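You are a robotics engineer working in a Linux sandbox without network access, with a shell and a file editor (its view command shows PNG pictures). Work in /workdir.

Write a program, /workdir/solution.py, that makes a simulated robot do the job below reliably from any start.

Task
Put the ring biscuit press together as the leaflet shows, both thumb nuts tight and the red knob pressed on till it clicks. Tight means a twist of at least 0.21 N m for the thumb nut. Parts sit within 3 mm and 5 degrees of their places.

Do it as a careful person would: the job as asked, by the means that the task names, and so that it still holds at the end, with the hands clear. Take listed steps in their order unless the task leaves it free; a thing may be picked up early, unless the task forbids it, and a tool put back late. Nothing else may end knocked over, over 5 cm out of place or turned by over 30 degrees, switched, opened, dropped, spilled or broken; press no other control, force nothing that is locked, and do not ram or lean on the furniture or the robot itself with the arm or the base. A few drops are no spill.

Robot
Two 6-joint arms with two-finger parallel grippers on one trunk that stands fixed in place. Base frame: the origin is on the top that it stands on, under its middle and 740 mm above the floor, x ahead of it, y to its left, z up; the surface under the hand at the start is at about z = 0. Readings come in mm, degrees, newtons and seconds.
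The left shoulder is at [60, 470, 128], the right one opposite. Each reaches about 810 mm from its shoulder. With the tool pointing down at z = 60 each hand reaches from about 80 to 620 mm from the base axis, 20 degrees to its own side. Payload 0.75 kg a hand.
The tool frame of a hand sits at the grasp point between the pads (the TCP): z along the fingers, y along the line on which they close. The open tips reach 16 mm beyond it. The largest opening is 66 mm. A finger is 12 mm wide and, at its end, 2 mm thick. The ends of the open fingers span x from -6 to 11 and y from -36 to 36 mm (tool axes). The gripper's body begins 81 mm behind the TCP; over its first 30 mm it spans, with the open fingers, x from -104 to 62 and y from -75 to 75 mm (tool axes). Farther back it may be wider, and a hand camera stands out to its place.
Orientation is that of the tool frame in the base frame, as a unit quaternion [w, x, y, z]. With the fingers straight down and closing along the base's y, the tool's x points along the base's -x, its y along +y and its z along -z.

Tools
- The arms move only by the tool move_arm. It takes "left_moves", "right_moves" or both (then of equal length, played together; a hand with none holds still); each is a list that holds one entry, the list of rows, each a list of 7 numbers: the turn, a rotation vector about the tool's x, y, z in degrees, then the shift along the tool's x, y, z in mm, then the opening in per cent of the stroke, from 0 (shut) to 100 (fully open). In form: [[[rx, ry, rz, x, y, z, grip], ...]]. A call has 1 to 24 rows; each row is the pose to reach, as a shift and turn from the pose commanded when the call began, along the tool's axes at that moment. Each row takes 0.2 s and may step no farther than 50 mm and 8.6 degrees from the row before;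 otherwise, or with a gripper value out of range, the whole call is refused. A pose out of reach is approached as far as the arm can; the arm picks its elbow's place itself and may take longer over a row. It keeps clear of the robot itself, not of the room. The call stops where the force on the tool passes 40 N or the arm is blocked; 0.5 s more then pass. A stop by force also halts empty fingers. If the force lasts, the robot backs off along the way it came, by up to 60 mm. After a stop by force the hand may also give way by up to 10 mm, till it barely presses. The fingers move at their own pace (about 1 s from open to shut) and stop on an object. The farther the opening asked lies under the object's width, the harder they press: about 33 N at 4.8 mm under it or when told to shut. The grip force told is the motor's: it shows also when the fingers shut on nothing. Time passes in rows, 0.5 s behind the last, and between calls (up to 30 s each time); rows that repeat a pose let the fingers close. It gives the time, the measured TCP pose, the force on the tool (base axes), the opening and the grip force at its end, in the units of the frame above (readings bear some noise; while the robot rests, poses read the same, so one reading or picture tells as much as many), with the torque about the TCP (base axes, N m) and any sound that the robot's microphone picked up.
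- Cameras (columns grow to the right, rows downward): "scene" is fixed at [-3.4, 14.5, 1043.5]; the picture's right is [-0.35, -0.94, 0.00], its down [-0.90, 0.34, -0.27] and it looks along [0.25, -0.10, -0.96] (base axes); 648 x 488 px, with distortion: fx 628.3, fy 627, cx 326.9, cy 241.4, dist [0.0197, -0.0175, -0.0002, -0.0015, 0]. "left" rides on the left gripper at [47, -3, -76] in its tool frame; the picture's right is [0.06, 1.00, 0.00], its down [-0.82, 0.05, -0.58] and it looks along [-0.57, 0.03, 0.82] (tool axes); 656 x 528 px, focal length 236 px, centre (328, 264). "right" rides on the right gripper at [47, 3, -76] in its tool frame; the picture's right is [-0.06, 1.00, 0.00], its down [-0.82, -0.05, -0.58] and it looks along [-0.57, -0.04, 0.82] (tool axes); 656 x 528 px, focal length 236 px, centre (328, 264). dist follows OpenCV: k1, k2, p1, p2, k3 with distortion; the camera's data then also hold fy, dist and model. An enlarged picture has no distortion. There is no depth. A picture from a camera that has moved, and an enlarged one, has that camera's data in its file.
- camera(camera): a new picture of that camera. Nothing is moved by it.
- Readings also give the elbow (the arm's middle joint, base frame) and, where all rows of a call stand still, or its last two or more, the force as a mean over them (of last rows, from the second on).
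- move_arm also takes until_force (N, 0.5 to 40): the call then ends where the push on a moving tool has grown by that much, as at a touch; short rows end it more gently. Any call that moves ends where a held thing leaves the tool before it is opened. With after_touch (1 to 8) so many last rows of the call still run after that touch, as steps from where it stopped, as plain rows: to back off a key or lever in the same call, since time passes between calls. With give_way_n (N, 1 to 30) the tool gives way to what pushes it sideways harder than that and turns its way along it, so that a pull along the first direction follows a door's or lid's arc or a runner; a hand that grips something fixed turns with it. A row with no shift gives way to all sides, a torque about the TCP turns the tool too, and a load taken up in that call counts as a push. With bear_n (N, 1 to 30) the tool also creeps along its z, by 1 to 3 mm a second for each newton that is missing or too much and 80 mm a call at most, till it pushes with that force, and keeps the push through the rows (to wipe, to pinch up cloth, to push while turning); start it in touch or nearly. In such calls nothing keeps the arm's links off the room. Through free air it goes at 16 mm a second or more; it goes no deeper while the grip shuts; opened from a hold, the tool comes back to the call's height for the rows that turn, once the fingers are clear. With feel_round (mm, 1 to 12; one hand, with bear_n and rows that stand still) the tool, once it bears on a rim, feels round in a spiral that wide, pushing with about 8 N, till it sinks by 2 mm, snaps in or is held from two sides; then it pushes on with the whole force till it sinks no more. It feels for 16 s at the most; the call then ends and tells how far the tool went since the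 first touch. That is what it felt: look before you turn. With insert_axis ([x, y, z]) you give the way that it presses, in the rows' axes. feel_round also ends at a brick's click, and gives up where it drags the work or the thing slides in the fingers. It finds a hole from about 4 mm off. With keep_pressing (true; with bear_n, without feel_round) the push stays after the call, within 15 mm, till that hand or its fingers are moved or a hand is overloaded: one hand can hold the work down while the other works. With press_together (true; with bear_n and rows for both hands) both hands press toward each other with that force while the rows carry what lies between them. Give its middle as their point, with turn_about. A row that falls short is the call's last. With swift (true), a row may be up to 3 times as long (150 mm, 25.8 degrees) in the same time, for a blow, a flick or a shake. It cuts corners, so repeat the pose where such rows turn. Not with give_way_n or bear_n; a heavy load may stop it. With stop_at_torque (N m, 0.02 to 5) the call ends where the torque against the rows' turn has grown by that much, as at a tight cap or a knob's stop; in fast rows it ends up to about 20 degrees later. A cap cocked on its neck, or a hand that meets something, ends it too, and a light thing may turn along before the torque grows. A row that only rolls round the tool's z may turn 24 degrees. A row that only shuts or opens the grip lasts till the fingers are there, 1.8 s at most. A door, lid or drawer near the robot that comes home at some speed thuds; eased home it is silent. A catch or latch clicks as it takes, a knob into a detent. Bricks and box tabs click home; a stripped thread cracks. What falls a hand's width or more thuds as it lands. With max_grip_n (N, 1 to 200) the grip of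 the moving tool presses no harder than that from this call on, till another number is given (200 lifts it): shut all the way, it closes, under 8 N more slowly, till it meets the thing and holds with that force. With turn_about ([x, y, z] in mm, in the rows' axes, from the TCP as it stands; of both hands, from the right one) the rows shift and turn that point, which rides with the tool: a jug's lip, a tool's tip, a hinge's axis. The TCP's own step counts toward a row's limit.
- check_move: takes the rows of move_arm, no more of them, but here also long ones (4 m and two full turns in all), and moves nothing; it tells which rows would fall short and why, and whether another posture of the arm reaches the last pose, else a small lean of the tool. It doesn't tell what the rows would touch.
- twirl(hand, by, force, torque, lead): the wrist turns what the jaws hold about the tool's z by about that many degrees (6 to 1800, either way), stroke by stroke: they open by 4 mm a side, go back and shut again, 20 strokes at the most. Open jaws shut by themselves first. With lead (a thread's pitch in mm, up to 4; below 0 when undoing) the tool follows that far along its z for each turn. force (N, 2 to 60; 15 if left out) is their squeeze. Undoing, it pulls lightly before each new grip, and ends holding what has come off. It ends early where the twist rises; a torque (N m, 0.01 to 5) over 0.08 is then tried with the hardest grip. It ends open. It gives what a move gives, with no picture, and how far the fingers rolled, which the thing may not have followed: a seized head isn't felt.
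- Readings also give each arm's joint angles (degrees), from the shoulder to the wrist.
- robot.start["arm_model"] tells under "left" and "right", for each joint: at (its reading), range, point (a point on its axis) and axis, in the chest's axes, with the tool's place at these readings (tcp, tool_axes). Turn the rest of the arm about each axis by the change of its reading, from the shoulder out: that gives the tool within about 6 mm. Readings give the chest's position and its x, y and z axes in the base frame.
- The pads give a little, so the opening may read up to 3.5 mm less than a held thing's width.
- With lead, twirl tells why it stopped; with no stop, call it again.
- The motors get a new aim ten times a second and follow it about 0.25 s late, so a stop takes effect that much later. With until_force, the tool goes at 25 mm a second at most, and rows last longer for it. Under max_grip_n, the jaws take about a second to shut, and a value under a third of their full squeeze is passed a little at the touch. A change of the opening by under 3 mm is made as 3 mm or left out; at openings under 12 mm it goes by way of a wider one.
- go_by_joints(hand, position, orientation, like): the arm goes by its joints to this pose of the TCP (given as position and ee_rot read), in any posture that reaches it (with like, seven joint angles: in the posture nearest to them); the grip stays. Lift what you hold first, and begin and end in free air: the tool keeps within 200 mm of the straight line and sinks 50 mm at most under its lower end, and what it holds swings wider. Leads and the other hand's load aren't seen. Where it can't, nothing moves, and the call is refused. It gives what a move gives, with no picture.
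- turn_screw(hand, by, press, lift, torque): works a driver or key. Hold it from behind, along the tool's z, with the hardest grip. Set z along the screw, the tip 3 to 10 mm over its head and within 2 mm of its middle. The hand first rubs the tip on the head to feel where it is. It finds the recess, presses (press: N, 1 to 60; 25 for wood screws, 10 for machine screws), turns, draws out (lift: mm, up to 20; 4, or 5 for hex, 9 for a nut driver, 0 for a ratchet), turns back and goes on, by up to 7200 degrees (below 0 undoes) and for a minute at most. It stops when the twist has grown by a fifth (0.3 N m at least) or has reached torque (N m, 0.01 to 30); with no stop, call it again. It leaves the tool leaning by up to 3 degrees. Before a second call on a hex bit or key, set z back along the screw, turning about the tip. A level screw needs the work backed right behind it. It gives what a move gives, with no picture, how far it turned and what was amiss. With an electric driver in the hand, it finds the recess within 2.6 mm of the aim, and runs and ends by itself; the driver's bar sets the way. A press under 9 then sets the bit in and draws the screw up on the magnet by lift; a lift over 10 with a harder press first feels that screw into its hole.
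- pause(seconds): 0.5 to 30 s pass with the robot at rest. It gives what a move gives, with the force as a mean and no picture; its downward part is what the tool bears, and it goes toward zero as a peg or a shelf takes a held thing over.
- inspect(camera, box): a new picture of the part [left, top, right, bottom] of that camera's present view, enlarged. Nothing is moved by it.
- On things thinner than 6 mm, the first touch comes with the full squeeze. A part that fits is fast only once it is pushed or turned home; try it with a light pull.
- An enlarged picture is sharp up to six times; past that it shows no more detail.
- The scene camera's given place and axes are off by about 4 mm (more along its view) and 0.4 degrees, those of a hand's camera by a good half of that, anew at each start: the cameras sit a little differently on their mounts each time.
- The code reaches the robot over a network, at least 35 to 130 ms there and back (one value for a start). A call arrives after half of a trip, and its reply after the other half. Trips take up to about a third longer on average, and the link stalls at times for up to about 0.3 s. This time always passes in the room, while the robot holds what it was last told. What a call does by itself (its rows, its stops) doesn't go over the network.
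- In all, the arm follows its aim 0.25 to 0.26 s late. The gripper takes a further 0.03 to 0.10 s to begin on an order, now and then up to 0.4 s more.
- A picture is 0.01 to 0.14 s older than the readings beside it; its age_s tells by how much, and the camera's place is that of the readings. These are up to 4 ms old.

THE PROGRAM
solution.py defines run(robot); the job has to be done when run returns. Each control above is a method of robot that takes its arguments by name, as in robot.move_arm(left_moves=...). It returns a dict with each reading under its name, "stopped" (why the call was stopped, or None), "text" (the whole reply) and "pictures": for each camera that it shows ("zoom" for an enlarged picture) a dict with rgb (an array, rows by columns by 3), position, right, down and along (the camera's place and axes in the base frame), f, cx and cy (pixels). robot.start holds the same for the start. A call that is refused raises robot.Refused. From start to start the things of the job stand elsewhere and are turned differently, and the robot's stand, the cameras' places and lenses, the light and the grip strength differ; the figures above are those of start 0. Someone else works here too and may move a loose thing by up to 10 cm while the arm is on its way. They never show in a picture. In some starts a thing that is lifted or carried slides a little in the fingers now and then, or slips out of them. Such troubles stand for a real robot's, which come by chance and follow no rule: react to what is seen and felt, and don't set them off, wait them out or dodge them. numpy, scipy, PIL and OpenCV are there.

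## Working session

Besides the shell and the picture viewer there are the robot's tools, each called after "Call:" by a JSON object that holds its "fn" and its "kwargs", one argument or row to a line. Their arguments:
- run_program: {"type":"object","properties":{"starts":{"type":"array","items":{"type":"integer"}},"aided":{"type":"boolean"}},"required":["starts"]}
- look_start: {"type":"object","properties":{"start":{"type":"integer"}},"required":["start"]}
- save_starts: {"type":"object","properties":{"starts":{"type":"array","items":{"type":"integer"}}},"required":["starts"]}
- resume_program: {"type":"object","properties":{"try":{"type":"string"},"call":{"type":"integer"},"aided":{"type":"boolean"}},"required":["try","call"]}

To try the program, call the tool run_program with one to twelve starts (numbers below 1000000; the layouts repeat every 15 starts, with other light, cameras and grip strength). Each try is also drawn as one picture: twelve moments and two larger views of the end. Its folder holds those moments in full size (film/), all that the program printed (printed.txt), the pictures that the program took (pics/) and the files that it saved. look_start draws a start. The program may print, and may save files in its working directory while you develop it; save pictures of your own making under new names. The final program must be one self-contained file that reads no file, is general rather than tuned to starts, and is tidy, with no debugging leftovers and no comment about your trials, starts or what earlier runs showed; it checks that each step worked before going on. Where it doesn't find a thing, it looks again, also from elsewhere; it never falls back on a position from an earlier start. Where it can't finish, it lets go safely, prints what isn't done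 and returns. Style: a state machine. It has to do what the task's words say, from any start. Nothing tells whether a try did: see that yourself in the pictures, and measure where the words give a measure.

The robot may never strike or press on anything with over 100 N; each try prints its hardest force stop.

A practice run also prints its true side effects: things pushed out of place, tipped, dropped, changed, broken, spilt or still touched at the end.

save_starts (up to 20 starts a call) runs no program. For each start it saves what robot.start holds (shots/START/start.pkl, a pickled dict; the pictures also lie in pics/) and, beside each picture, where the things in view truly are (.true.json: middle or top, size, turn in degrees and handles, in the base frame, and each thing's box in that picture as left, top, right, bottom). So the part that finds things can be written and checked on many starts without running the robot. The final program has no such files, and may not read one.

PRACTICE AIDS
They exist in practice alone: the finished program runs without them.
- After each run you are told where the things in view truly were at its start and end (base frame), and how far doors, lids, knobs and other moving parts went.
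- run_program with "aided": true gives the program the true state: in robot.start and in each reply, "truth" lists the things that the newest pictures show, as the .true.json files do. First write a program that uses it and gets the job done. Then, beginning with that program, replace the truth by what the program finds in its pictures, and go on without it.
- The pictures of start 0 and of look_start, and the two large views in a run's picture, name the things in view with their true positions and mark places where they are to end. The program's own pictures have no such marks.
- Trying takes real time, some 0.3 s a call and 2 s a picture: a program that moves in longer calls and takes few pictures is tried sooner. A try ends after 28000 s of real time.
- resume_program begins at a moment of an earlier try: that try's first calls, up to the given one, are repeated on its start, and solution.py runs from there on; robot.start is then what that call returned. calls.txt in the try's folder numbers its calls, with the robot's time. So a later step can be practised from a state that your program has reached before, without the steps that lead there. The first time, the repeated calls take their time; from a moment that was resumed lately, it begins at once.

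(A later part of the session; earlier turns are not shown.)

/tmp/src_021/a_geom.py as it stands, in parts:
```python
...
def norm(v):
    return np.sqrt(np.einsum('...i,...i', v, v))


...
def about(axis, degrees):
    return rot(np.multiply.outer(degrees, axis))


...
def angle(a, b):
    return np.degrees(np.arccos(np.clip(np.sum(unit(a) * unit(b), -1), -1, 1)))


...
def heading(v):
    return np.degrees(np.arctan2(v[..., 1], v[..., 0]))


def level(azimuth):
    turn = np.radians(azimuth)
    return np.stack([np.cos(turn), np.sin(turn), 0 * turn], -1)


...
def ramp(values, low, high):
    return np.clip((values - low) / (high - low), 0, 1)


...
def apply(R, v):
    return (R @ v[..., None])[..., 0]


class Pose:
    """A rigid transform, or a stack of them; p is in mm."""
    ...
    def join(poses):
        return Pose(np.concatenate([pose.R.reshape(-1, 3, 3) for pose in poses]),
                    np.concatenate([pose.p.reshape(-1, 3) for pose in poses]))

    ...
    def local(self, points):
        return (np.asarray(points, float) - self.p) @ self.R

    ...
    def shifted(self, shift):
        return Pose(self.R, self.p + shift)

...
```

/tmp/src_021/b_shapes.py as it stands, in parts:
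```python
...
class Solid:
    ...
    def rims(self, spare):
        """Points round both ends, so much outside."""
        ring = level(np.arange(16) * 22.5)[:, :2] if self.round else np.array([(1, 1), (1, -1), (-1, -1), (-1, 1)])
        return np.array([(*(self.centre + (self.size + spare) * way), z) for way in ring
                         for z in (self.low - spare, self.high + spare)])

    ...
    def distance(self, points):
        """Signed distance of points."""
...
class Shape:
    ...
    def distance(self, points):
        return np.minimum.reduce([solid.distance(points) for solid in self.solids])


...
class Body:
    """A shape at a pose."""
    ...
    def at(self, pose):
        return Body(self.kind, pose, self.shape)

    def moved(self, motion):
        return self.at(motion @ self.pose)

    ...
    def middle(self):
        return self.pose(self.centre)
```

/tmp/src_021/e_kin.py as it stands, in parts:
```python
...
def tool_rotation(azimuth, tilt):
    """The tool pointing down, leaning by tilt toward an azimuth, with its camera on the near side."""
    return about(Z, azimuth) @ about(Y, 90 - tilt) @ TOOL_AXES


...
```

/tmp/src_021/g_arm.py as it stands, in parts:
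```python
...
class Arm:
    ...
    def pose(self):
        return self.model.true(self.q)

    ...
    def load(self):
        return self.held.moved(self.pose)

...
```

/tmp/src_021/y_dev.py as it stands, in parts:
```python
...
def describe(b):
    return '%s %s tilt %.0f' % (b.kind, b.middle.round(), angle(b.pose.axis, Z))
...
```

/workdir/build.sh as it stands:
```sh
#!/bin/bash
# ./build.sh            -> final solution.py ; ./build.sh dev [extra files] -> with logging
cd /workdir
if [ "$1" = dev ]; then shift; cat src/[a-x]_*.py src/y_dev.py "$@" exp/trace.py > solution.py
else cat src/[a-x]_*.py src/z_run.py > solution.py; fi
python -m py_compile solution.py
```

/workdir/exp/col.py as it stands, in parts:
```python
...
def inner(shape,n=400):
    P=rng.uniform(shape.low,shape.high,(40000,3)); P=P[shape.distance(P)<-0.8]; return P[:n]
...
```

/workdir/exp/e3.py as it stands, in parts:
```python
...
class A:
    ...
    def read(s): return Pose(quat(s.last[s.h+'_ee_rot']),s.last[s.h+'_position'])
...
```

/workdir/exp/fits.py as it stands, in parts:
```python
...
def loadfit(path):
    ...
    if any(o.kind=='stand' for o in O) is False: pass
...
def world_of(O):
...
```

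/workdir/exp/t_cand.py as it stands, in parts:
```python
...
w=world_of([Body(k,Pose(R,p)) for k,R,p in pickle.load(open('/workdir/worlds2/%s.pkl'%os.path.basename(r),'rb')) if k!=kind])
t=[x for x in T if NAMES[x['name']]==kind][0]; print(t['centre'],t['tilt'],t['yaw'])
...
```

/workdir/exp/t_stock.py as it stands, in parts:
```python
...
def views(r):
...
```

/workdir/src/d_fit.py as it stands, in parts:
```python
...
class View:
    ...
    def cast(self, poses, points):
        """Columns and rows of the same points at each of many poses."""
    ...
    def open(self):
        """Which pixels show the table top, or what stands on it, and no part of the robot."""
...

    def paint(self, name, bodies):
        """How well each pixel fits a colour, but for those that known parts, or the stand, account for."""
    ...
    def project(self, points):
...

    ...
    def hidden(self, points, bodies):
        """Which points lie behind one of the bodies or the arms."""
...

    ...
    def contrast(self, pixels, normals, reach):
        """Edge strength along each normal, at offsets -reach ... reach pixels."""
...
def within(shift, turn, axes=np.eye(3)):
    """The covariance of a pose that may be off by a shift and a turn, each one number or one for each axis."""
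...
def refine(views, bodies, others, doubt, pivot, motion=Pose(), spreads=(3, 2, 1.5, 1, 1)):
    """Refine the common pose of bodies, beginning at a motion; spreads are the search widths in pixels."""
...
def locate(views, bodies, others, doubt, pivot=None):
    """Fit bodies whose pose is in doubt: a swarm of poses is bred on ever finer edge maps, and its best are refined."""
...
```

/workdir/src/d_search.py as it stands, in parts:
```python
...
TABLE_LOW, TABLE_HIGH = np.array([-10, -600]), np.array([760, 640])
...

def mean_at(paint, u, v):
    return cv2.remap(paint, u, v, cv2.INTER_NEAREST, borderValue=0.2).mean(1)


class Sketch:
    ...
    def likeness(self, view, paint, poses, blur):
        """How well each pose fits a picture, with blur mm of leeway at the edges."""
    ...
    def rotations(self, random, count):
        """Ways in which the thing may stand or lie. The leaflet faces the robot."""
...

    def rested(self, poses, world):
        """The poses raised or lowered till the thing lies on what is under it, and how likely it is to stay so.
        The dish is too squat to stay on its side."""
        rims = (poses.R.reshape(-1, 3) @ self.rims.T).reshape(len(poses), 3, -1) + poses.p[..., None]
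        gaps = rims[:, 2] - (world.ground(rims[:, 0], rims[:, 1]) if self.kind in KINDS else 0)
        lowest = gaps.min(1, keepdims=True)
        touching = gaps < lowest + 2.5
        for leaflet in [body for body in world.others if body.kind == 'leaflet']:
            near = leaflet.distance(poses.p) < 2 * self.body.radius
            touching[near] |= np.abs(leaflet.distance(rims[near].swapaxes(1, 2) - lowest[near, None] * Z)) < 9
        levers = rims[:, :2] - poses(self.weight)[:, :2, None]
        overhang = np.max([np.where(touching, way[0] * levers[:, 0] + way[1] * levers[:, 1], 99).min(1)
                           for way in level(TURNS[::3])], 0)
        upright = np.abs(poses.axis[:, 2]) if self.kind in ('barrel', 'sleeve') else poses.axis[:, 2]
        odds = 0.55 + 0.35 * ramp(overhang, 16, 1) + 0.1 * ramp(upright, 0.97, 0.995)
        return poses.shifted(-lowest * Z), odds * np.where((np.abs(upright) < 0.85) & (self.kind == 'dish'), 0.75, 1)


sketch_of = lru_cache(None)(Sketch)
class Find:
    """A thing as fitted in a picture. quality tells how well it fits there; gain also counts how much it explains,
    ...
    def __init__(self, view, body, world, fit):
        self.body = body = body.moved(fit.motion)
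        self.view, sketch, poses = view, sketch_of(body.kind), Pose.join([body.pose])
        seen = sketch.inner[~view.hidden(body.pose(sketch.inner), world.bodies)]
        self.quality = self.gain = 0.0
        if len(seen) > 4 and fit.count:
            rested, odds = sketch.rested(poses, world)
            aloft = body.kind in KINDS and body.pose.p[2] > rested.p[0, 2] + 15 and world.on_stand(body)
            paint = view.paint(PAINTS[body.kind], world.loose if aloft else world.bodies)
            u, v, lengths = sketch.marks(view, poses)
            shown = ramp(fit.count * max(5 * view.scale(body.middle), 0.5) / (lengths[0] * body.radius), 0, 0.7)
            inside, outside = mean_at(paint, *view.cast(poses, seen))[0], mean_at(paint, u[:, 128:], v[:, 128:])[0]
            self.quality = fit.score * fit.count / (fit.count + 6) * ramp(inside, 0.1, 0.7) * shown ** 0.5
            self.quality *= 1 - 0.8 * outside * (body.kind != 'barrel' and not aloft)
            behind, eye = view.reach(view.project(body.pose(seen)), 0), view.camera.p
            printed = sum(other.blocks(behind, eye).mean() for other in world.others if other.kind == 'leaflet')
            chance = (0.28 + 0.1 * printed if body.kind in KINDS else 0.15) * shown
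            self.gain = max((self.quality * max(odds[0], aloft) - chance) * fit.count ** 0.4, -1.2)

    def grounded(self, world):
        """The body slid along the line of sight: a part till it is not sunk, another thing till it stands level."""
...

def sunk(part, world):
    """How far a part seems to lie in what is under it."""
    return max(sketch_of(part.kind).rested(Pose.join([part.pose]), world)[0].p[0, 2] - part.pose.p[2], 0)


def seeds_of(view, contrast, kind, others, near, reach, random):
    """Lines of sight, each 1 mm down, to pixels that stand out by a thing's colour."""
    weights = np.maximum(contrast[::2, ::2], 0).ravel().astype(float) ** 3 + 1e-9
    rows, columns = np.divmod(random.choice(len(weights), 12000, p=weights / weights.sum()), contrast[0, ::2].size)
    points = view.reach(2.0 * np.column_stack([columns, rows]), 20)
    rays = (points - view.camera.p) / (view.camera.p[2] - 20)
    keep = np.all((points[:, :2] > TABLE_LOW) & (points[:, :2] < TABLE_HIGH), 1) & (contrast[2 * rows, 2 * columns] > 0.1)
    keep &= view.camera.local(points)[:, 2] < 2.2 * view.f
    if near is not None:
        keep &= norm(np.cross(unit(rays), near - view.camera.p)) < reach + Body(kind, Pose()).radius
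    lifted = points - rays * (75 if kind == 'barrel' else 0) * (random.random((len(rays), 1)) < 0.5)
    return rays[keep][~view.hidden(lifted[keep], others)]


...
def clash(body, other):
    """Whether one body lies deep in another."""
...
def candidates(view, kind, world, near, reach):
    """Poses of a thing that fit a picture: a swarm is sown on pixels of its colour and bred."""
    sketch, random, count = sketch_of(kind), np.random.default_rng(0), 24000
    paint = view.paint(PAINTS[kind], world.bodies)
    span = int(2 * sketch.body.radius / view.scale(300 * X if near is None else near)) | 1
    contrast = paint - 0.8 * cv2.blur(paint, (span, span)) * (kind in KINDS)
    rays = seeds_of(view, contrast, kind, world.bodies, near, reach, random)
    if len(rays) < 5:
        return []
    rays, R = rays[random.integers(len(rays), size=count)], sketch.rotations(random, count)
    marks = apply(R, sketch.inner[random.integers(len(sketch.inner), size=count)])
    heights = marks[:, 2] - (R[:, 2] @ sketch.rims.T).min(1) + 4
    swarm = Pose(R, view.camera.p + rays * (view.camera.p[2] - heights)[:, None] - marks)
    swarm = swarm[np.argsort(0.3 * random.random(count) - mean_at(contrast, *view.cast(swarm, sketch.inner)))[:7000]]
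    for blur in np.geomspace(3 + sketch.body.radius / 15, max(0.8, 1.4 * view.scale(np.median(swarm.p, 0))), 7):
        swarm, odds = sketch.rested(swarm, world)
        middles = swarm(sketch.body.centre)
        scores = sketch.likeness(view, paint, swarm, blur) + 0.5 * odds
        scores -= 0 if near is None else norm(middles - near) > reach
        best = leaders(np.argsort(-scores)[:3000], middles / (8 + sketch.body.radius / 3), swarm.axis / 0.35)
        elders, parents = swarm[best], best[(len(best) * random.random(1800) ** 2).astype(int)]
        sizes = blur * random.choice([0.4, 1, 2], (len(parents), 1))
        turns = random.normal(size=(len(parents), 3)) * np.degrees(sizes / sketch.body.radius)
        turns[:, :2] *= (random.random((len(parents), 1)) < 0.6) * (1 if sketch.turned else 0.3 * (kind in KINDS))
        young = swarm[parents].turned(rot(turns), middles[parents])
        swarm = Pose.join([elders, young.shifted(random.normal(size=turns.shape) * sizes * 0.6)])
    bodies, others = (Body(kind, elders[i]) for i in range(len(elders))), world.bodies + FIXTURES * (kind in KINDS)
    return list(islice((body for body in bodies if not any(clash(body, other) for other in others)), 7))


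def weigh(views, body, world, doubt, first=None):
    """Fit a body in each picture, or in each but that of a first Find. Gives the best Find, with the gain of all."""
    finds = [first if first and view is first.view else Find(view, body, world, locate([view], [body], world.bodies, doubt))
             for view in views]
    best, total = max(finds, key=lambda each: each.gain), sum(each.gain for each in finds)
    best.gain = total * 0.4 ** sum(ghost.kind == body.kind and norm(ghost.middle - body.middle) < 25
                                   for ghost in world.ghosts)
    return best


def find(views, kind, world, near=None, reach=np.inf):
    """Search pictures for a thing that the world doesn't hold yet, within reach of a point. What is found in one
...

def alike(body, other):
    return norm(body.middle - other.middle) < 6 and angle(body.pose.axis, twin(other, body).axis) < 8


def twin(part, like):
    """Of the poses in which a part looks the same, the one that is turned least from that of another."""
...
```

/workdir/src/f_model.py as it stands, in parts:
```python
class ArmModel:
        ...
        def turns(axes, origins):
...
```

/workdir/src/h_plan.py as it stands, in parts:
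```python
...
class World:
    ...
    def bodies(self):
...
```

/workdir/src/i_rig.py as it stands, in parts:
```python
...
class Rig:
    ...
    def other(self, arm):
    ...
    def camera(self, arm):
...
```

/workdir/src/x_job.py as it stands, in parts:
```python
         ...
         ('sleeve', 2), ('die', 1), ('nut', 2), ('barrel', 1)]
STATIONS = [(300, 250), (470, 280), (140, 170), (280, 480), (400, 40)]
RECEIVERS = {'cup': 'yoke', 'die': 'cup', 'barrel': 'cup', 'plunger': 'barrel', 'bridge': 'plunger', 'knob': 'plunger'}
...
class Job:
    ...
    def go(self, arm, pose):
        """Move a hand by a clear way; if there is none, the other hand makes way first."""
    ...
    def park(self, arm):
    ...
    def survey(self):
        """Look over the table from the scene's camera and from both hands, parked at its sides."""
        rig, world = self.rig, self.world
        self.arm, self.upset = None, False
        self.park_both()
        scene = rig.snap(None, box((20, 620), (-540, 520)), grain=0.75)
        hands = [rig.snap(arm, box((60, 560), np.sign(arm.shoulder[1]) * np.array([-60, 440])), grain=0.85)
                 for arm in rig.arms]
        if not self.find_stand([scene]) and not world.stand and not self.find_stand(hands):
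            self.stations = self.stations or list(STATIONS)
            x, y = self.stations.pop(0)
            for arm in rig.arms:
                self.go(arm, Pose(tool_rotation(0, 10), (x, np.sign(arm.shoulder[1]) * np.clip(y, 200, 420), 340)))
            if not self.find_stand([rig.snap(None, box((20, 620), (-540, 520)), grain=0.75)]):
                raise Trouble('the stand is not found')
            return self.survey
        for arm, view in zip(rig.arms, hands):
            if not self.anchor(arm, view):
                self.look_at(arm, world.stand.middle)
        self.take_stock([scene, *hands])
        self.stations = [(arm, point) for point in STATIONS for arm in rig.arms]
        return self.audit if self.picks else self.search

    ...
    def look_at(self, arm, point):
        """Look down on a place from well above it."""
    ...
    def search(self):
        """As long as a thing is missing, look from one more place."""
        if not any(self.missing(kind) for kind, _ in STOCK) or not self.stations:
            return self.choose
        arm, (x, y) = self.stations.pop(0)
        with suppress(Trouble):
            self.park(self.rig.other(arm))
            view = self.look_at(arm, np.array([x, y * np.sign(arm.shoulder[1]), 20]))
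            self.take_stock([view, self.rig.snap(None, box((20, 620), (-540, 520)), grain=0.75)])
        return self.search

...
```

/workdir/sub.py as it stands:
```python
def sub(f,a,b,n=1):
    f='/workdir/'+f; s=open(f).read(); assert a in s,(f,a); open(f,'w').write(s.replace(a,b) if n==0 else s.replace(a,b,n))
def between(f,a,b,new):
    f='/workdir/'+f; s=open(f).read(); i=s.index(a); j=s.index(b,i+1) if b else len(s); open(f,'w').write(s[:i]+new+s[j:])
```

View /workdir/view/m.png

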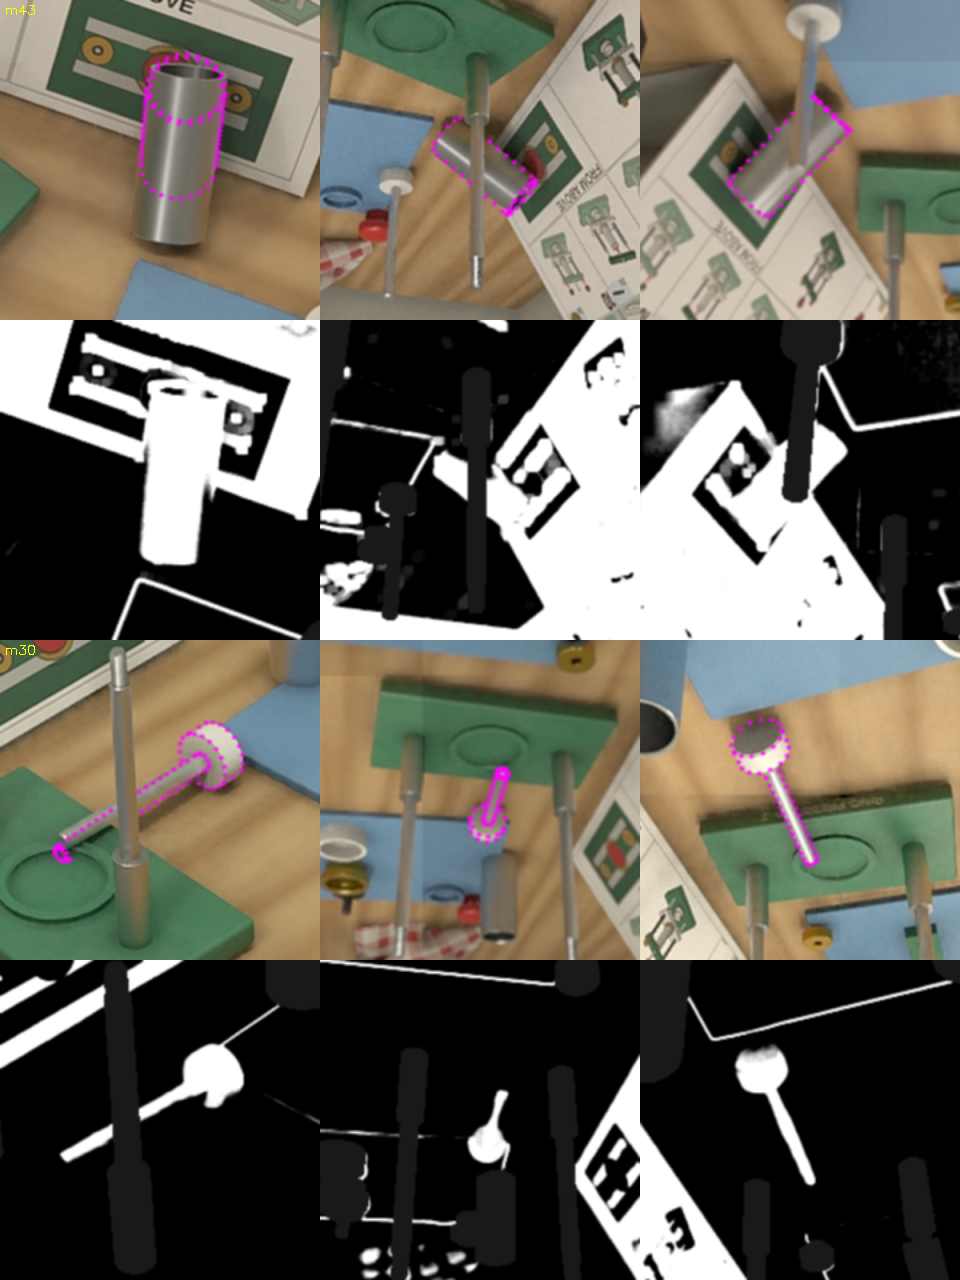

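```bash
cd /workdir && export OMP_NUM_THREADS=1 OPENBLAS_NUM_THREADS=1 && cat > exp/t_c2.py <<'EOF'
import sys; A=['43','barrel']
exec(open('/workdir/exp/t_cand.py').read().split("doubt=within")[0].split('\n',1)[1])
v=V[0]; sk=sketch_of(kind); paint=v.paint('steel',w.bodies)
b=find([V[2]],kind,w,np.array(t['centre']),30).body
f=Find(v,b,w,locate([v],[b],w.bodies,within(8,8))); b=f.body; print(describe(b),f.quality,f.gain,[o.kind for o in w.bodies if clash(b,o)])
lf=[o for o in w.others if o.kind=='leaflet'][0]; print(lf.distance(b.pose(sk.rims)).min(), np.mean(lf.distance(b.pose(sk.inner))<0.5))
for bb in (b,f.grounded(w),b.at(twin(b,b.at(b.pose@Pose(about(X,180))))),find([v],kind,w,np.array(t['centre']),30).body):
    P=Pose.join([bb.pose]); print(describe(bb),[sk.likeness(v,paint,P,bl).round(2) for bl in (6,4,2.5,1.5,1)],sk.rested(P,w)[0].p-P.p,sk.rested(P,w)[1])
for c in candidates(v,kind,w,np.array(t['centre']),30): print('  ',describe(c),sk.likeness(v,paint,Pose.join([c.pose]),1))
EOF
python exp/t_c2.py
```

```text
[465.0, -71.0, 42.0] 52 -149.0
barrel [472. -78.  41.] tilt 125 0.7099103927612305 2.305716182486001 []
0.549347286030752 0.0
barrel [472. -78.  41.] tilt 125 [array([0.75]), array([0.71]), array([0.71]), array([0.65]), array([0.6])] [[0.   0.   0.58]] [0.9]
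barrel [472. -79.  41.] tilt 125 [array([0.75]), array([0.71]), array([0.71]), array([0.65]), array([0.61])] [[0. 0. 0.]] [0.9]
barrel [472. -78.  41.] tilt 55 [array([0.92]), array([0.88]), array([0.88]), array([0.83]), array([0.77])] [[0.   0.   0.58]] [0.9]
barrel [485. -75.  45.] tilt 5 [array([0.74]), array([0.66]), array([0.66]), array([0.59]), array([0.52])] [[0.   0.   0.32]] [1.]
   barrel [455. -82.  46.] tilt 6 [0.58]
   barrel [485. -75.  45.] tilt 3 [0.56]
   barrel [455. -82.  48.] tilt 27 [0.51]
   barrel [459. -82.  46.] tilt 173 [0.37]
   barrel [473. -50.  46.] tilt 5 [0.35]
   barrel [447. -93.  48.] tilt 16 [0.39]
   barrel [484. -49.  37.] tilt 115 [0.38]
```

```bash
cd /workdir && export OMP_NUM_THREADS=1 OPENBLAS_NUM_THREADS=1 && cp -r src /tmp/src_before_sow && cat > /tmp/p3.py <<'EOF'
from sub import *
f='src/d_search.py'
sub(f,'''    def rested(self, poses, world):''','''    def sown(self, random, eye, sights, count):
        """Random poses on the table, each with a coloured point on one of some lines of sight."""
        sights, R = sights[random.integers(len(sights), size=count)], self.rotations(random, count)
        marks = apply(R, self.inner[random.integers(len(self.inner), size=count)])
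        heights = marks[:, 2] - (R[:, 2] @ self.rims.T).min(1) + 4
        return Pose(R, eye + sights * ((heights - eye[2]) / sights[:, 2])[:, None] - marks)

    def rested(self, poses, world):''')
between(f,'''    rays, R = rays[random.integers''','''    for blur in np.geomspace(3 +''','''    swarm = sketch.sown(random, view.camera.p, rays, count)
    swarm = swarm[np.argsort(0.3 * random.random(count) - mean_at(contrast, *view.cast(swarm, sketch.inner)))[:7000]]
''')
sub(f,'''        swarm = Pose.join([elders, young.shifted(random.normal(size=turns.shape) * sizes * 0.6)])
''','''        swarm = Pose.join([elders, young.shifted(random.normal(size=turns.shape) * sizes * 0.6)])
        if blur > 2.5 and sketch.turned:
            spots = young(sketch.inner[random.integers(len(sketch.inner), size=len(young))])
            swarm = Pose.join([swarm, sketch.sown(random, view.camera.p, spots - view.camera.p, 2500)])
''')
EOF
PYTHONPATH=. python /tmp/p3.py; sed -n '/^class Pose/,/^def /p' src/a_geom.py | head -70;  ./build.sh dev; (python exp/t_cand.py 30 plunger > /tmp/a.txt 2>&1 &); python exp/t_cand.py 43 barrel; sleep 3; cat /tmp/a.txt
```

```text
class Pose:
    """A rigid transform, or a stack of them; p is in mm."""

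    def __init__(self, R=np.eye(3), p=(0, 0, 0)):
        self.R, self.p = np.asarray(R, float), np.asarray(p, float)
        if self.R.shape[:-2] != self.p.shape[:-1]:
            count = np.broadcast_shapes(self.R.shape[:-2], self.p.shape[:-1])
            self.R, self.p = np.broadcast_to(self.R, count + (3, 3)), np.broadcast_to(self.p, count + (3,))

    @staticmethod
    def join(poses):
        return Pose(np.concatenate([pose.R.reshape(-1, 3, 3) for pose in poses]),
                    np.concatenate([pose.p.reshape(-1, 3) for pose in poses]))

    def __getitem__(self, index):
        return Pose(self.R[index], self.p[index])

    def __len__(self):
        return len(self.p)

    def __matmul__(self, other):
        return Pose(self.R @ other.R, apply(self.R, other.p) + self.p)

    def __call__(self, points):
        origin = self.p if self.p.ndim == 1 or np.ndim(points) == 1 else self.p[:, None]
        return np.asarray(points, float) @ np.swapaxes(self.R, -1, -2) + origin

    def local(self, points):
        return (np.asarray(points, float) - self.p) @ self.R

    def inv(self):
        back = np.swapaxes(self.R, -1, -2)
        return Pose(back, -apply(back, self.p))

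    def shifted(self, shift):
        return Pose(self.R, self.p + shift)

    def turned(self, R, pivot):
        return Pose(R @ self.R, apply(R, self.p - pivot) + pivot)

    def toward(self, other, share):
        return Pose(about(rotvec(other.R @ self.R.T), share) @ self.R,
                    self.p + np.multiply.outer(share, other.p - self.p))

    def gap(self, other):
        """Distance (mm) and turn (degrees) to another pose."""
        return norm(other.p - self.p), norm(rotvec(other.R @ np.swapaxes(self.R, -1, -2)))

    @property
    def axis(self):
        return self.R[..., 2]


[465.0, -71.0, 42.0] 52 -149.0
[371.0, -97.0, 23.0] 84 -6.0
Traceback (most recent call last):
  File "/workdir/exp/t_cand.py", line 8, in <module>
    C=candidates(v,kind,w,None,np.inf)
  File "/workdir/solution.py", line 881, in candidates
    swarm = Pose.join([swarm, sketch.sown(random, view.camera.p, spots - view.camera.p, 2500)])
                              ~~~~~~~~~~~^^^^^^^^^^^^^^^^^^^^^^^^^^^^^^^^^^^^^^^^^^^^^^^^^^^^
  File "/workdir/solution.py", line 761, in sown
    return Pose(R, eye + sights * ((heights - eye[2]) / sights[:, 2])[:, None] - marks)
                                   ~~~~~~~~~~~~~~~~~~~^~~~~~~~~~~~~~
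ValueError: operands could not be broadcast together with shapes (2500,) (2500,3) Traceback (most recent call last):
  File "/workdir/exp/t_cand.py", line 8, in <module>
    C=candidates(v,kind,w,None,np.inf)
  File "/workdir/solution.py", line 881, in candidates
    swarm = Pose.join([swarm, sketch.sown(random, view.camera.p, spots - view.camera.p, 2500)])
                              ~~~~~~~~~~~^^^^^^^^^^^^^^^^^^^^^^^^^^^^^^^^^^^^^^^^^^^^^^^^^^^^
  File "/workdir/solution.py", line 761, in sown
    return Pose(R, eye + sights * ((heights - eye[2]) / sights[:, 2])[:, None] - marks)
                                   ~~~~~~~~~~~~~~~~~~~^~~~~~~~~~~~~~
ValueError: operands could not be broadcast together with shapes (2500,) (2500,3) 
```

```bash
cd /workdir && export OMP_NUM_THREADS=1 OPENBLAS_NUM_THREADS=1 && python - <<'EOF'
from sub import *
sub('src/d_search.py',"spots = young(sketch.inner[random.integers(len(sketch.inner), size=len(young))])","spots = elders(sketch.inner).reshape(-1, 3)")
EOF
./build.sh dev; (python exp/t_cand.py 30 plunger > /tmp/a.txt 2>&1 &); python exp/t_cand.py 43 barrel; sleep 3; cat /tmp/a.txt
```

```text
[465.0, -71.0, 42.0] 52 -149.0
scene barrel [472. -78.  42.] tilt 52 q 0.72 g 2.0 odds 0.90
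scene barrel [457. -81.  46.] tilt 4 q 0.42 g 0.6 odds 1.00
scene barrel [ 336. -252.   52.] tilt 1 q 0.30 g 0.1 odds 1.00
scene barrel [ 498. -101.   33.] tilt 71 q 0.39 g -0.2 odds 0.90
   near: ('barrel [472. -78.  43.] tilt 52', 'q 0.72 g 2.0', 'odds 0.90')
left barrel [ 306. -406.   45.] tilt 6 q 0.49 g 1.0 odds 1.00
left barrel [ 306. -405.   48.] tilt 24 q 0.52 g 0.9 odds 0.90
left barrel [459. -86.  32.] tilt 71 q 0.50 g 0.5 odds 0.90
left barrel [ 275. -316.   48.] tilt 28 q 0.41 g 0.4 odds 0.88
   near: ('barrel [470. -78.  43.] tilt 50', 'q 0.64 g 1.2', 'odds 0.90')
right barrel [477. -75.  44.] tilt 50 q 0.62 g 1.1 odds 0.90
right barrel [470. 765.  45.] tilt 174 q 0.42 g 0.6 odds 1.00
right barrel [551. 369.  20.] tilt 89 q 0.00 g 0.0 odds 0.90
right barrel [543. 344.  20.] tilt 91 q 0.00 g 0.0 odds 0.90
   near: ('barrel [471. -78.  41.] tilt 52', 'q 0.71 g 1.6', 'odds 0.90')
[371.0, -97.0, 23.0] 84 -6.0
scene plunger [378. -94.  21.] tilt 86 q 0.47 g 1.0 odds 0.90
scene plunger [ 330. -545.   12.] tilt 95 q 0.28 g -0.2 odds 0.90
scene plunger [ 361. -103.   42.] tilt 65 q 0.40 g -0.4 odds 0.55
scene plunger [ 395. -150.   65.] tilt 7 q 0.22 g -0.4 odds 0.99
   near: ('plunger [382. -93.  20.] tilt 88', 'q 0.54 g 1.3', 'odds 0.90')
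left plunger [383. -93.  21.] tilt 86 q 0.57 g 1.3 odds 0.90
left plunger [ 557. -176.   34.] tilt 117 q 0.48 g 0.7 odds 0.83
left plunger [ 415. -210.   12.] tilt 96 q 0.41 g 0.4 odds 0.90
left plunger [ 376. -138.   66.] tilt 24 q 0.32 g 0.0 odds 0.90
   near: ('plunger [383. -98.  23.] tilt 83', 'q 0.58 g 0.2', 'odds 0.55')
right plunger [ 370. -154.   66.] tilt 20 q 0.39 g 0.4 odds 0.90
right plunger [ 375. -122.   66.] tilt 25 q 0.36 g 0.3 odds 0.90
right plunger [ 389. -135.   65.] tilt 4 q 0.32 g 0.2 odds 1.00
right plunger [382. -94.  22.] tilt 84 q 0.54 g 0.1 odds 0.55
   near: ('plunger [382. -94.  22.] tilt 85', 'q 0.52 g 0.0', 'odds 0.55')
```

```bash
cd /workdir && export OMP_NUM_THREADS=1 OPENBLAS_NUM_THREADS=1 && python - <<'EOF'
from sub import *
sub('src/d_search.py',"touching = gaps < lowest + 2.5","touching = gaps < lowest + 2 + self.body.radius / 25")
EOF
./build.sh dev; cat > exp/t_plain.py <<'EOF'
exec(open('/workdir/exp/t_stock.py').read().split("if __name__")[0])
def mottle(view, body, bodies):
    eye = body.pose.local(view.camera.p)
    points = body.pose((20.5 * level(heading(eye) + np.array([-40, -20, 0, 20, 40]))[:, None] + np.outer(np.arange(9, 80, 10), Z)).reshape(-1,3))
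    shown = ~view.hidden(points, bodies).reshape(5,-1)
    tones = cv2.remap(view.tone, view.project(points).reshape(5,-1,2).astype(np.float32), None, cv2.INTER_NEAREST)
    jumps = norm(np.diff(tones, axis=1))[shown[:, 1:] & shown[:, :-1]]
    if not len(jumps): return -1,-1,-1
    return np.median(jumps), np.mean(jumps>0.25), angle(eye,Z)
for f in sorted(glob.glob('/workdir/worlds2/*.pkl')):
    r='/workdir/runs/'+os.path.basename(f)[:-4]; V=views(r); B=[Body(k,Pose(R,p)) for k,R,p in pickle.load(open(f,'rb'))]
    w=world_of([b for b in B if b.kind!='barrel']); bs=[b for b in B if b.kind=='barrel']; out=[]
    for v in V:
        for b in bs:
            F=Find(v,b,w,locate([v],[b],w.bodies,within(4,3)))
            if F.quality>0.3: out.append('%s q%.2f m %.2f %.2f a%.0f'%(v.who[0],F.quality,*mottle(v,F.body,w.bodies)))
    print(f[-6:-4],'TRUE',' | '.join(out))
    if f[-6:-4] in ('43','39','35','36','14'):
      w=world_of(B); out=[]
      for v in V:
        F=sorted([Find(v,b,w,refine([v],[b],w.bodies,within((4,4,3),5),b.middle,spreads=(2.5,1.5,1))) for b in candidates(v,'barrel',w,None,np.inf)],key=lambda f:-f.gain)
        out+=['%s %s q%.2f g%.1f m %.2f %.2f a%.0f'%(v.who[0],x.body.middle[:2].round(),x.quality,x.gain,*mottle(v,x.body,w.bodies)) for x in F[:2] if x.gain>0.3]
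      print('   FALSE',' | '.join(out))
for f in sorted(glob.glob('/workdir/runs/02*/f*_inspect_part_barrel.pkl')):
    d=loadfit(f); b=d.bodies[0].moved(d.motion); print(f[18:30],os.path.basename(f)[:4],'%.2f m %.2f %.2f a%.0f'%(d.score,*mottle(d.views[0],b,d.others)),end=' | ')
EOF
python exp/t_plain.py
```

```text
12 TRUE s q0.51 m 0.06 0.00 a54 | l q0.49 m 0.07 0.00 a62 | r q0.62 m 0.07 0.00 a47
14 TRUE s q0.55 m 0.04 0.00 a22 | l q0.43 m 0.05 0.00 a61 | r q0.65 m 0.06 0.03 a48
   FALSE s [ 332. -275.] q0.34 g0.4 m 0.04 0.03 a20 | l [ 297. -438.] q0.54 g1.0 m 0.40 0.69 a93 | l [ 294. -445.] q0.51 g0.8 m 0.22 0.45 a113 | r [346. 371.] q0.72 g1.6 m 0.03 0.00 a82 | r [229. 944.] q0.59 g1.3 m 0.24 0.49 a84
t8 TRUE s q0.60 m 0.05 0.00 a28 | l q0.57 m 0.05 0.00 a63 | r q0.64 m 0.08 0.03 a47
30 TRUE s q0.53 m 0.05 0.00 a55 | l q0.47 m 0.04 0.00 a66 | r q0.68 m 0.04 0.00 a37
32 TRUE s q0.67 m 0.05 0.00 a29 | l q0.59 m 0.05 0.00 a62 | r q0.56 m 0.06 0.03 a46
33 TRUE s q0.65 m 0.03 0.00 a126 | l q0.59 m 0.08 0.06 a95 | r q0.57 m 0.02 0.00 a104
35 TRUE s q0.53 m 0.06 0.00 a27 | r q0.74 m 0.10 0.05 a48
   FALSE s [ 258. -422.] q0.38 g0.7 m 0.25 0.51 a39 | s [ 268. -481.] q0.35 g0.4 m 0.39 0.66 a130 | l [ 304. -410.] q0.48 g0.9 m 0.20 0.43 a65 | l [ 283. -322.] q0.43 g0.7 m 0.22 0.43 a61 | r [352. 381.] q0.69 g1.5 m 0.06 0.20 a83 | r [414. 391.] q0.48 g0.9 m 0.07 0.14 a73
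36 TRUE s q0.62 m 0.05 0.03 a25 | l q0.57 m 0.05 0.03 a60 | r q0.71 m 0.05 0.00 a51
   FALSE s [ 346. -242.] q0.43 g0.8 m 0.07 0.23 a7 | l [ 312. -413.] q0.51 g1.1 m 0.31 0.57 a65 | l [ 276. -416.] q0.54 g0.8 m 0.38 0.71 a98 | r [281. 641.] q0.48 g0.8 m 0.03 0.17 a83 | r [600. 418.] q0.39 g0.7 m -1.00 -1.00 a-1
39 TRUE s q0.43 m 0.03 0.06 a64 | l q0.57 m 0.12 0.33 a60 | r q0.73 m 0.02 0.00 a66
   FALSE s [ 351. -502.] q0.40 g0.5 m 0.29 0.57 a80 | s [ 381. -266.] q0.34 g0.4 m 0.04 0.06 a24 | l [ 396. -283.] q0.47 g0.8 m 0.43 0.64 a60 | l [ 357. -457.] q0.46 g0.8 m 0.37 0.66 a96 | r [ 245. 1280.] q0.60 g1.3 m 0.19 0.43 a84 | r [ 297. 1280.] q0.55 g1.1 m 0.26 0.51 a83
43 TRUE 
   FALSE s [458. -81.] q0.43 g0.5 m 0.02 0.06 a30 | s [ 313. -472.] q0.38 g0.5 m 0.28 0.60 a94 | l [ 280. -409.] q0.56 g1.1 m 0.47 0.83 a92 | l [ 307. -404.] q0.51 g0.9 m 0.44 0.66 a93 | r [477. -75.] q0.62 g1.1 m 0.12 0.05 a81
46 TRUE s q0.46 m 0.03 0.00 a24 | l q0.55 m 0.05 0.00 a64 | r q0.49 m 0.05 0.11 a35
start12/f040 f040 0.77 m 0.09 0.06 a34 | start14/f042 f042 0.73 m 0.12 0.06 a30 | start14/f043 f043 0.72 m 0.11 0.14 a30 | start7/f035_ f035 0.76 m 0.06 0.03 a32 | start8/f046_ f046 0.69 m 0.08 0.06 a33 | start30/f039 f039 0.70 m 0.06 0.00 a34 | start32/f033 f033 0.67 m 0.09 0.03 a28 | start32/f043 f043 0.76 m 0.11 0.11 a71 | start32/f057 f057 0.73 m 0.10 0.17 a33 | start32/f071 f071 0.67 m 0.10 0.17 a33 | start32/f085 f085 0.64 m 0.08 0.09 a23 | start32/f099 f099 0.58 m 0.13 0.09 a22 | start32/f113 f113 0.70 m 0.08 0.14 a34 | start33/f033 f033 0.83 m 0.06 0.06 a62 | start35/f038 f038 0.64 m 0.07 0.06 a25 | start36/f035 f035 0.77 m 0.09 0.09 a33 | start39/f034 f034 0.71 m 0.06 0.14 a81 | start41/f035 f035 0.65 m 0.07 0.06 a33 | start43/f047 f047 0.21 m 0.10 0.40 a103 | start43/f048 f048 0.46 m 1.84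 1.00 a58 | start43/f050 f050 0.19 m 0.06 0.17 a94 | start43/f051 f051 0.22 m 0.18 0.35 a104 | start43/f058 f058 0.22 m 0.34 0.60 a44 | start43/f059 f059 0.41 m 0.38 0.66 a90 | start43/f061 f061 0.27 m 0.28 0.63 a52 | start43/f062 f062 0.38 m 0.24 0.46 a90 | start43/f064 f064 0.20 m 0.38 0.66 a106 | start43/f065 f065 0.22 m 0.28 0.53 a67 | start43/f076 f076 0.16 m 0.22 0.43 a138 | start43/f083 f083 0.65 m 0.11 0.29 a73 | start43/f084 f084 0.40 m 0.05 0.20 a88 | start43/f086 f086 0.69 m 0.08 0.06 a53 | start43/f087 f087 0.67 m 0.08 0.09 a96 | start46/f040 f040 0.73 m 0.09 0.06 a33 | 
```

```bash
cd /workdir && export OMP_NUM_THREADS=1 OPENBLAS_NUM_THREADS=1 && cat > /tmp/p4.py <<'EOF'
from sub import *
f='src/d_search.py'
sub(f,'''            self.quality *= 1 - 0.8 * outside * (body.kind != 'barrel' and not aloft)
''','''            self.quality *= plainness(view, body, world) if body.kind == 'barrel' else 1 - 0.8 * outside * (not aloft)
''')
sub(f,'''def sunk(part, world):''','''def plainness(view, barrel, world):
    """How evenly coloured a barrel is along its length, as a true one is and a patterned cloth is not."""
    around = level(heading(barrel.pose.local(view.camera.p)) + np.arange(-40, 41, 20))
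    points = barrel.pose((20.5 * around[:, None] + np.outer(np.arange(9, 80, 10), Z)).reshape(-1, 3))
    shown = ~view.hidden(points, world.bodies).reshape(len(around), -1)
    tones = cv2.remap(view.tone, np.float32(view.project(points)).reshape(len(around), -1, 2), None, cv2.INTER_NEAREST)
    jumps = norm(np.diff(tones, axis=1))[shown[:, 1:] & shown[:, :-1]]
    return ramp(np.median(jumps), 0.3, 0.13) if len(jumps) else 0.5


def sunk(part, world):''')
sub(f,'''    keep = np.all((points[:, :2] > TABLE_LOW) & (points[:, :2] < TABLE_HIGH), 1) & (contrast[2 * rows, 2 * columns] > 0.1)
    keep &= view.camera.local(points)[:, 2] < 2.2 * view.f
''','''    keep = on_table(points) & (contrast[2 * rows, 2 * columns] > 0.1) & (view.camera.local(points)[:, 2] < 2.2 * view.f)
''')
sub(f,'''def mean_at(paint''','''def on_table(points):
    return np.all((points[:, :2] > TABLE_LOW) & (points[:, :2] < TABLE_HIGH), 1)


def mean_at(paint''')
sub(f,'''+ 0.5 * odds
''','''+ 0.5 * odds + on_table(middles)
''')
sub(f,'''    best.gain = total * 0.4 ** sum(ghost.kind == body.kind and norm(ghost.middle - body.middle) < 25
                                   for ghost in world.ghosts)
''','''    best.gain = total * 0.4 ** sum(alike(best.body, ghost, 25, 30) for ghost in world.ghosts if ghost.kind == body.kind)
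''')
sub(f,'''def alike(body, other):
    return norm(body.middle - other.middle) < 6 and angle(body.pose.axis, twin(other, body).axis) < 8
''','''def alike(body, other, shift=6, tilt=8):
    return norm(body.middle - other.middle) < shift and angle(body.pose.axis, twin(other, body).axis) < tilt
''')
f='src/x_job.py'
sub(f,'''        self.stations = [(arm, point) for point in STATIONS for arm in rig.arms]
''','''        self.stations = [ghost.middle for ghost in world.ghosts[-1:]] + list(STATIONS)
''')
sub(f,'''STATIONS = [(300, 250), (470, 280), (140, 170), (280, 480), (400, 40)]''','''STATIONS = np.array([(x, y * side, 20) for x, y in ((300, 250), (470, 280), (140, 170), (280, 480), (400, 40))
                     for side in (1, -1)])''')
sub(f,'''            x, y = self.stations.pop(0)
            for arm in rig.arms:
                self.go(arm, Pose(tool_rotation(0, 10), (x, np.sign(arm.shoulder[1]) * np.clip(y, 200, 420), 340)))
''','''            for arm in rig.arms:
                x, y, _ = self.stations.pop(0)
                self.go(arm, Pose(tool_rotation(0, 10), (x, np.sign(y) * np.clip(abs(y), 200, 420), 340)))
''')
sub(f,'''        arm, (x, y) = self.stations.pop(0)
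        with suppress(Trouble):
            self.park(self.rig.other(arm))
            view = self.look_at(arm, np.array([x, y * np.sign(arm.shoulder[1]), 20]))
''','''        point = self.stations.pop(0)
        arm = min(self.rig.arms, key=lambda arm: norm(arm.shoulder - point))
        with suppress(Trouble):
            self.park(self.rig.other(arm))
            view = self.look_at(arm, point)
''')
EOF
PYTHONPATH=. python /tmp/p4.py; grep -n "SHOULDERS =" src/*.py; ./build.sh dev; (python exp/t_stock.py 43 46 39 30 32  > /tmp/a.txt 2>&1 &) ; python exp/t_stock.py 33 35 36 8 14 > /tmp/b.txt 2>&1; sleep 20; cat /tmp/a.txt /tmp/b.txt;  awk "/STATE choose \('plunger/{p=1} /STATE carry \('plunger/{p=0} p" runs/022_start46/log.txt | sed -E 's/ sd \[.*//; s/ +/ /g; s/\[ /[/g; s/ \]/]/g; s/^\[([0-9]+) [0-9]+s ([0-9]+)\]/\1/' | grep -v "_stand \|weigh" | cut -c1-200 | head -50
```

```text
src/e_kin.py:3:SHOULDERS = {'left': np.array([60, 470, 128.0]), 'right': np.array([60, -470, 128.0])}
43 13 86s ['leaflet e2 t0/0'] missing []
46 1 90s ['leaflet [527. -32. 132.] tilt 0 ?'] missing []
39 9 101s ['leaflet e2 t0/0'] missing []
30 0 96s ['leaflet e1 t0/0'] missing []
32 2 93s ['leaflet e4 t0/0'] missing []
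33 3 87s ['leaflet e2 t0/0'] missing []
35 5 88s ['leaflet e3 t0/0'] missing []
36 6 98s ['leaflet e2 t0/0'] missing []
8 8 101s ['leaflet e3 t0/0'] missing []
14 14 96s ['leaflet e2 t0/0'] missing []
203 STATE choose ('plunger', 0)
203 plan plunger [409. -190. 64.] tilt 0 right seat cost 0.0 pad [-0. 0. 85.] lean 30 pick q [39. 6. 115. -3. 30. 5.] put q [67. 1. 99. -4. 50. 7.] at [250.73 -49. 104.5]
203 STATE reach ('plunger', 0)
204 move r 13 to [389.3 -204.88 128.58] err [-0.5 1.72 0.55] [-0.02 0.16 0.15] F [0.7 0.8 2.7] w 26.0
204 STATE inspect_part ('plunger', 0)
206 fit f055_inspect_part_plunger ['right'] score 0.78 n 318 shift [-0.21 -3.84 -0.38] turn [0.55 -0.88 0.]
206 truth [415.0, -186.0, 64.0] tilt 0 yaw 72.0 mine-truth [-6.05 -8.24 -0.26] tilt 0.7
206 find plunger plunger [409. -194. 64.] tilt 1 q 0.71 g 3.2 right
206 STATE grasp ('plunger', 0)
207 move r 3 to [398.41 -201.84 106.24] err [-0.36 -0.82 0.78] [-0.12 0.08 0.11] F [-0.7 1.4 1.7] w 26.0
208 move r 3 to [407.48 -195.23 87.32] err [0.31 -0.08 -2.08] [-0.02 0.2 -0.36] F [-3.4 -3.4 0.] w 26.0
209 move r 1 to [408.71 -194.33 84.74] err [-0.59 0.9 -0.51] [0.22 0.1 0.19] F [-4.1 -2.3 0.2] w 26.0
210 STATE lift ('plunger', 0)
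211 move r 7 to [408.73 -192.95 134.61] err [0.44 -0.3 -2.39] [-0.22 0.05 -0.22] F [0.3 0.4 -3.8] w 8.7
211 STATE check_hold ('plunger', 0)
212 fit f056_check_hold_plunger ['right'] score 0.83 n 227 shift [1.98 -1.77 -0.76] turn [0.91 0.62 0.16]
212 truth [416.0, -187.0, 112.0] tilt 1 yaw 72.0 mine-truth [-5.78 -8.05 -1.08] tilt 0.9
212 fit f056_check_hold_plunger ['right'] score 0.83 n 225 shift [2.01 -1.26 6.09] turn [0.74 0.85 0.]
212 truth [416.0, -187.0, 112.0] tilt 1 yaw 72.0 mine-truth [-5.52 -7.87 -1.22] tilt 0.8
212 fit f056_check_hold_plunger ['right'] score 0.83 n 226 shift [2.3 -1.06 12.9] turn [0.57 1.1 -0.]
212 truth [416.0, -187.0, 112.0] tilt 1 yaw 72.0 mine-truth [-5.23 -7.67 -1.42] tilt 0.8
212 fit f056_check_hold_plunger ['right'] score 0.74 n 223 shift [2.99 -0.48 17.64] turn [0.81 0.86 0.01]
212 truth [416.0, -187.0, 112.0] tilt 1 yaw 72.0 mine-truth [-4.54 -7.09 -3.67] tilt 0.9
212 fit f056_check_hold_plunger ['right'] score 0.41 n 214 shift [4.78 1.1 7.76] turn [5.26 -5.51 0.12]
212 truth [416.0, -187.0, 112.0] tilt 1 yaw 72.0 mine-truth [-2.75 -5.51 -20.55] tilt 8.0
212 fit f056_check_hold_plunger ['right'] score 0.41 n 214 shift [5.99 2.21 4.47] turn [9.91 -11.93 0.23]
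212 truth [416.0, -187.0, 112.0] tilt 1 yaw 72.0 mine-truth [-1.55 -4.4 -30.85] tilt 15.9
212 fit f056_check_hold_plunger ['right'] score 0.39 n 214 shift [4.74 1.33 3.51] turn [5.97 -6.72 0.12]
212 truth [416.0, -187.0, 112.0] tilt 1 yaw 72.0 mine-truth [-2.8 -5.28 -38.8] tilt 9.4
212 fit f056_check_hold_plunger ['right'] score 0.37 n 215 shift [5.82 2.18 3.79] turn [7.16 -8.4 0.14]
212 truth [416.0, -187.0, 112.0] tilt 1 yaw 72.0 mine-truth [-1.72 -4.44 -45.53] tilt 11.5
212 in hand: pad [0.3 2.61 85.6] axis [-0.5 -0.01 -0.87]
225 STATE choose ('plunger', 0)
225 STATE tick_off ('plunger', 0)
225 STATE choose ('plunger', 0)
225 plan sleeve [324. 231. 51.] tilt 180 left seat cost 2.5 pad [0. 0. 68.] lean 60 pick q [-69. 23. 108. 51. 88. -138.] put q [-88. 42. 58. 62. 72. -91.] at [252.25 -110.98 85.]
225 STATE reach ('sleeve', -1)
226 move l 17 to [295.23 198.95 100.97] err [0.46 0.06 1.29] [-0.57 0.08 0.25] F [-0.4 -2.4 1.8] w 34.1
226 STATE inspect_part ('sleeve', -1)
228 fit f062_inspect_part_sleeve ['left'] score 0.84 n 223 shift [2.34 1.8 1.55] turn [-0.18 0.51 -0.]
228 truth [332.0, 235.0, 51.0] tilt 0 yaw -90.0 mine-truth [-5.46 -1.98 1.07] tilt 179.6
228 STATE grasp ('sleeve', -1)
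229 move l 3 to [312.37 217.01 90.22] err [1.81 0.19 1.7] [-0.24 -0.25 0.38] F [0.9 -6.5 -2.] w 34.1
230 move l 3 to [324.99 231.18 79.09] err [0.55 0.21 0.11] [-0.16 0.01 0.04] F [-0.6 -2.3 2.2] w 34.1
231 move l 1 to [326.71 233.11 77.57] err [0.24 0.18 -0.06] [-0.16 0.01 0.03] F [1. -1.5 1.3] w 34.1
232 STATE lift ('sleeve', -1)
233 move l 7 to [326.95 233.59 127.42] err [-0.58 0.15 -0.08] [0.18 0.19 0.07] F [1.2 -0.3 -2.8] w 16.4
233 STATE check_hold ('sleeve', -1)
234 fit f063_check_hold_sleeve ['left'] score 0.98 n 139 shift [0.23 0.32 0.13] turn [-0.78 -0.75 0.01]
234 truth [331.0, 236.0, 101.0] tilt 1 yaw -90.0 mine-truth [-5.52 -2.65 1.65] tilt 0.8
```

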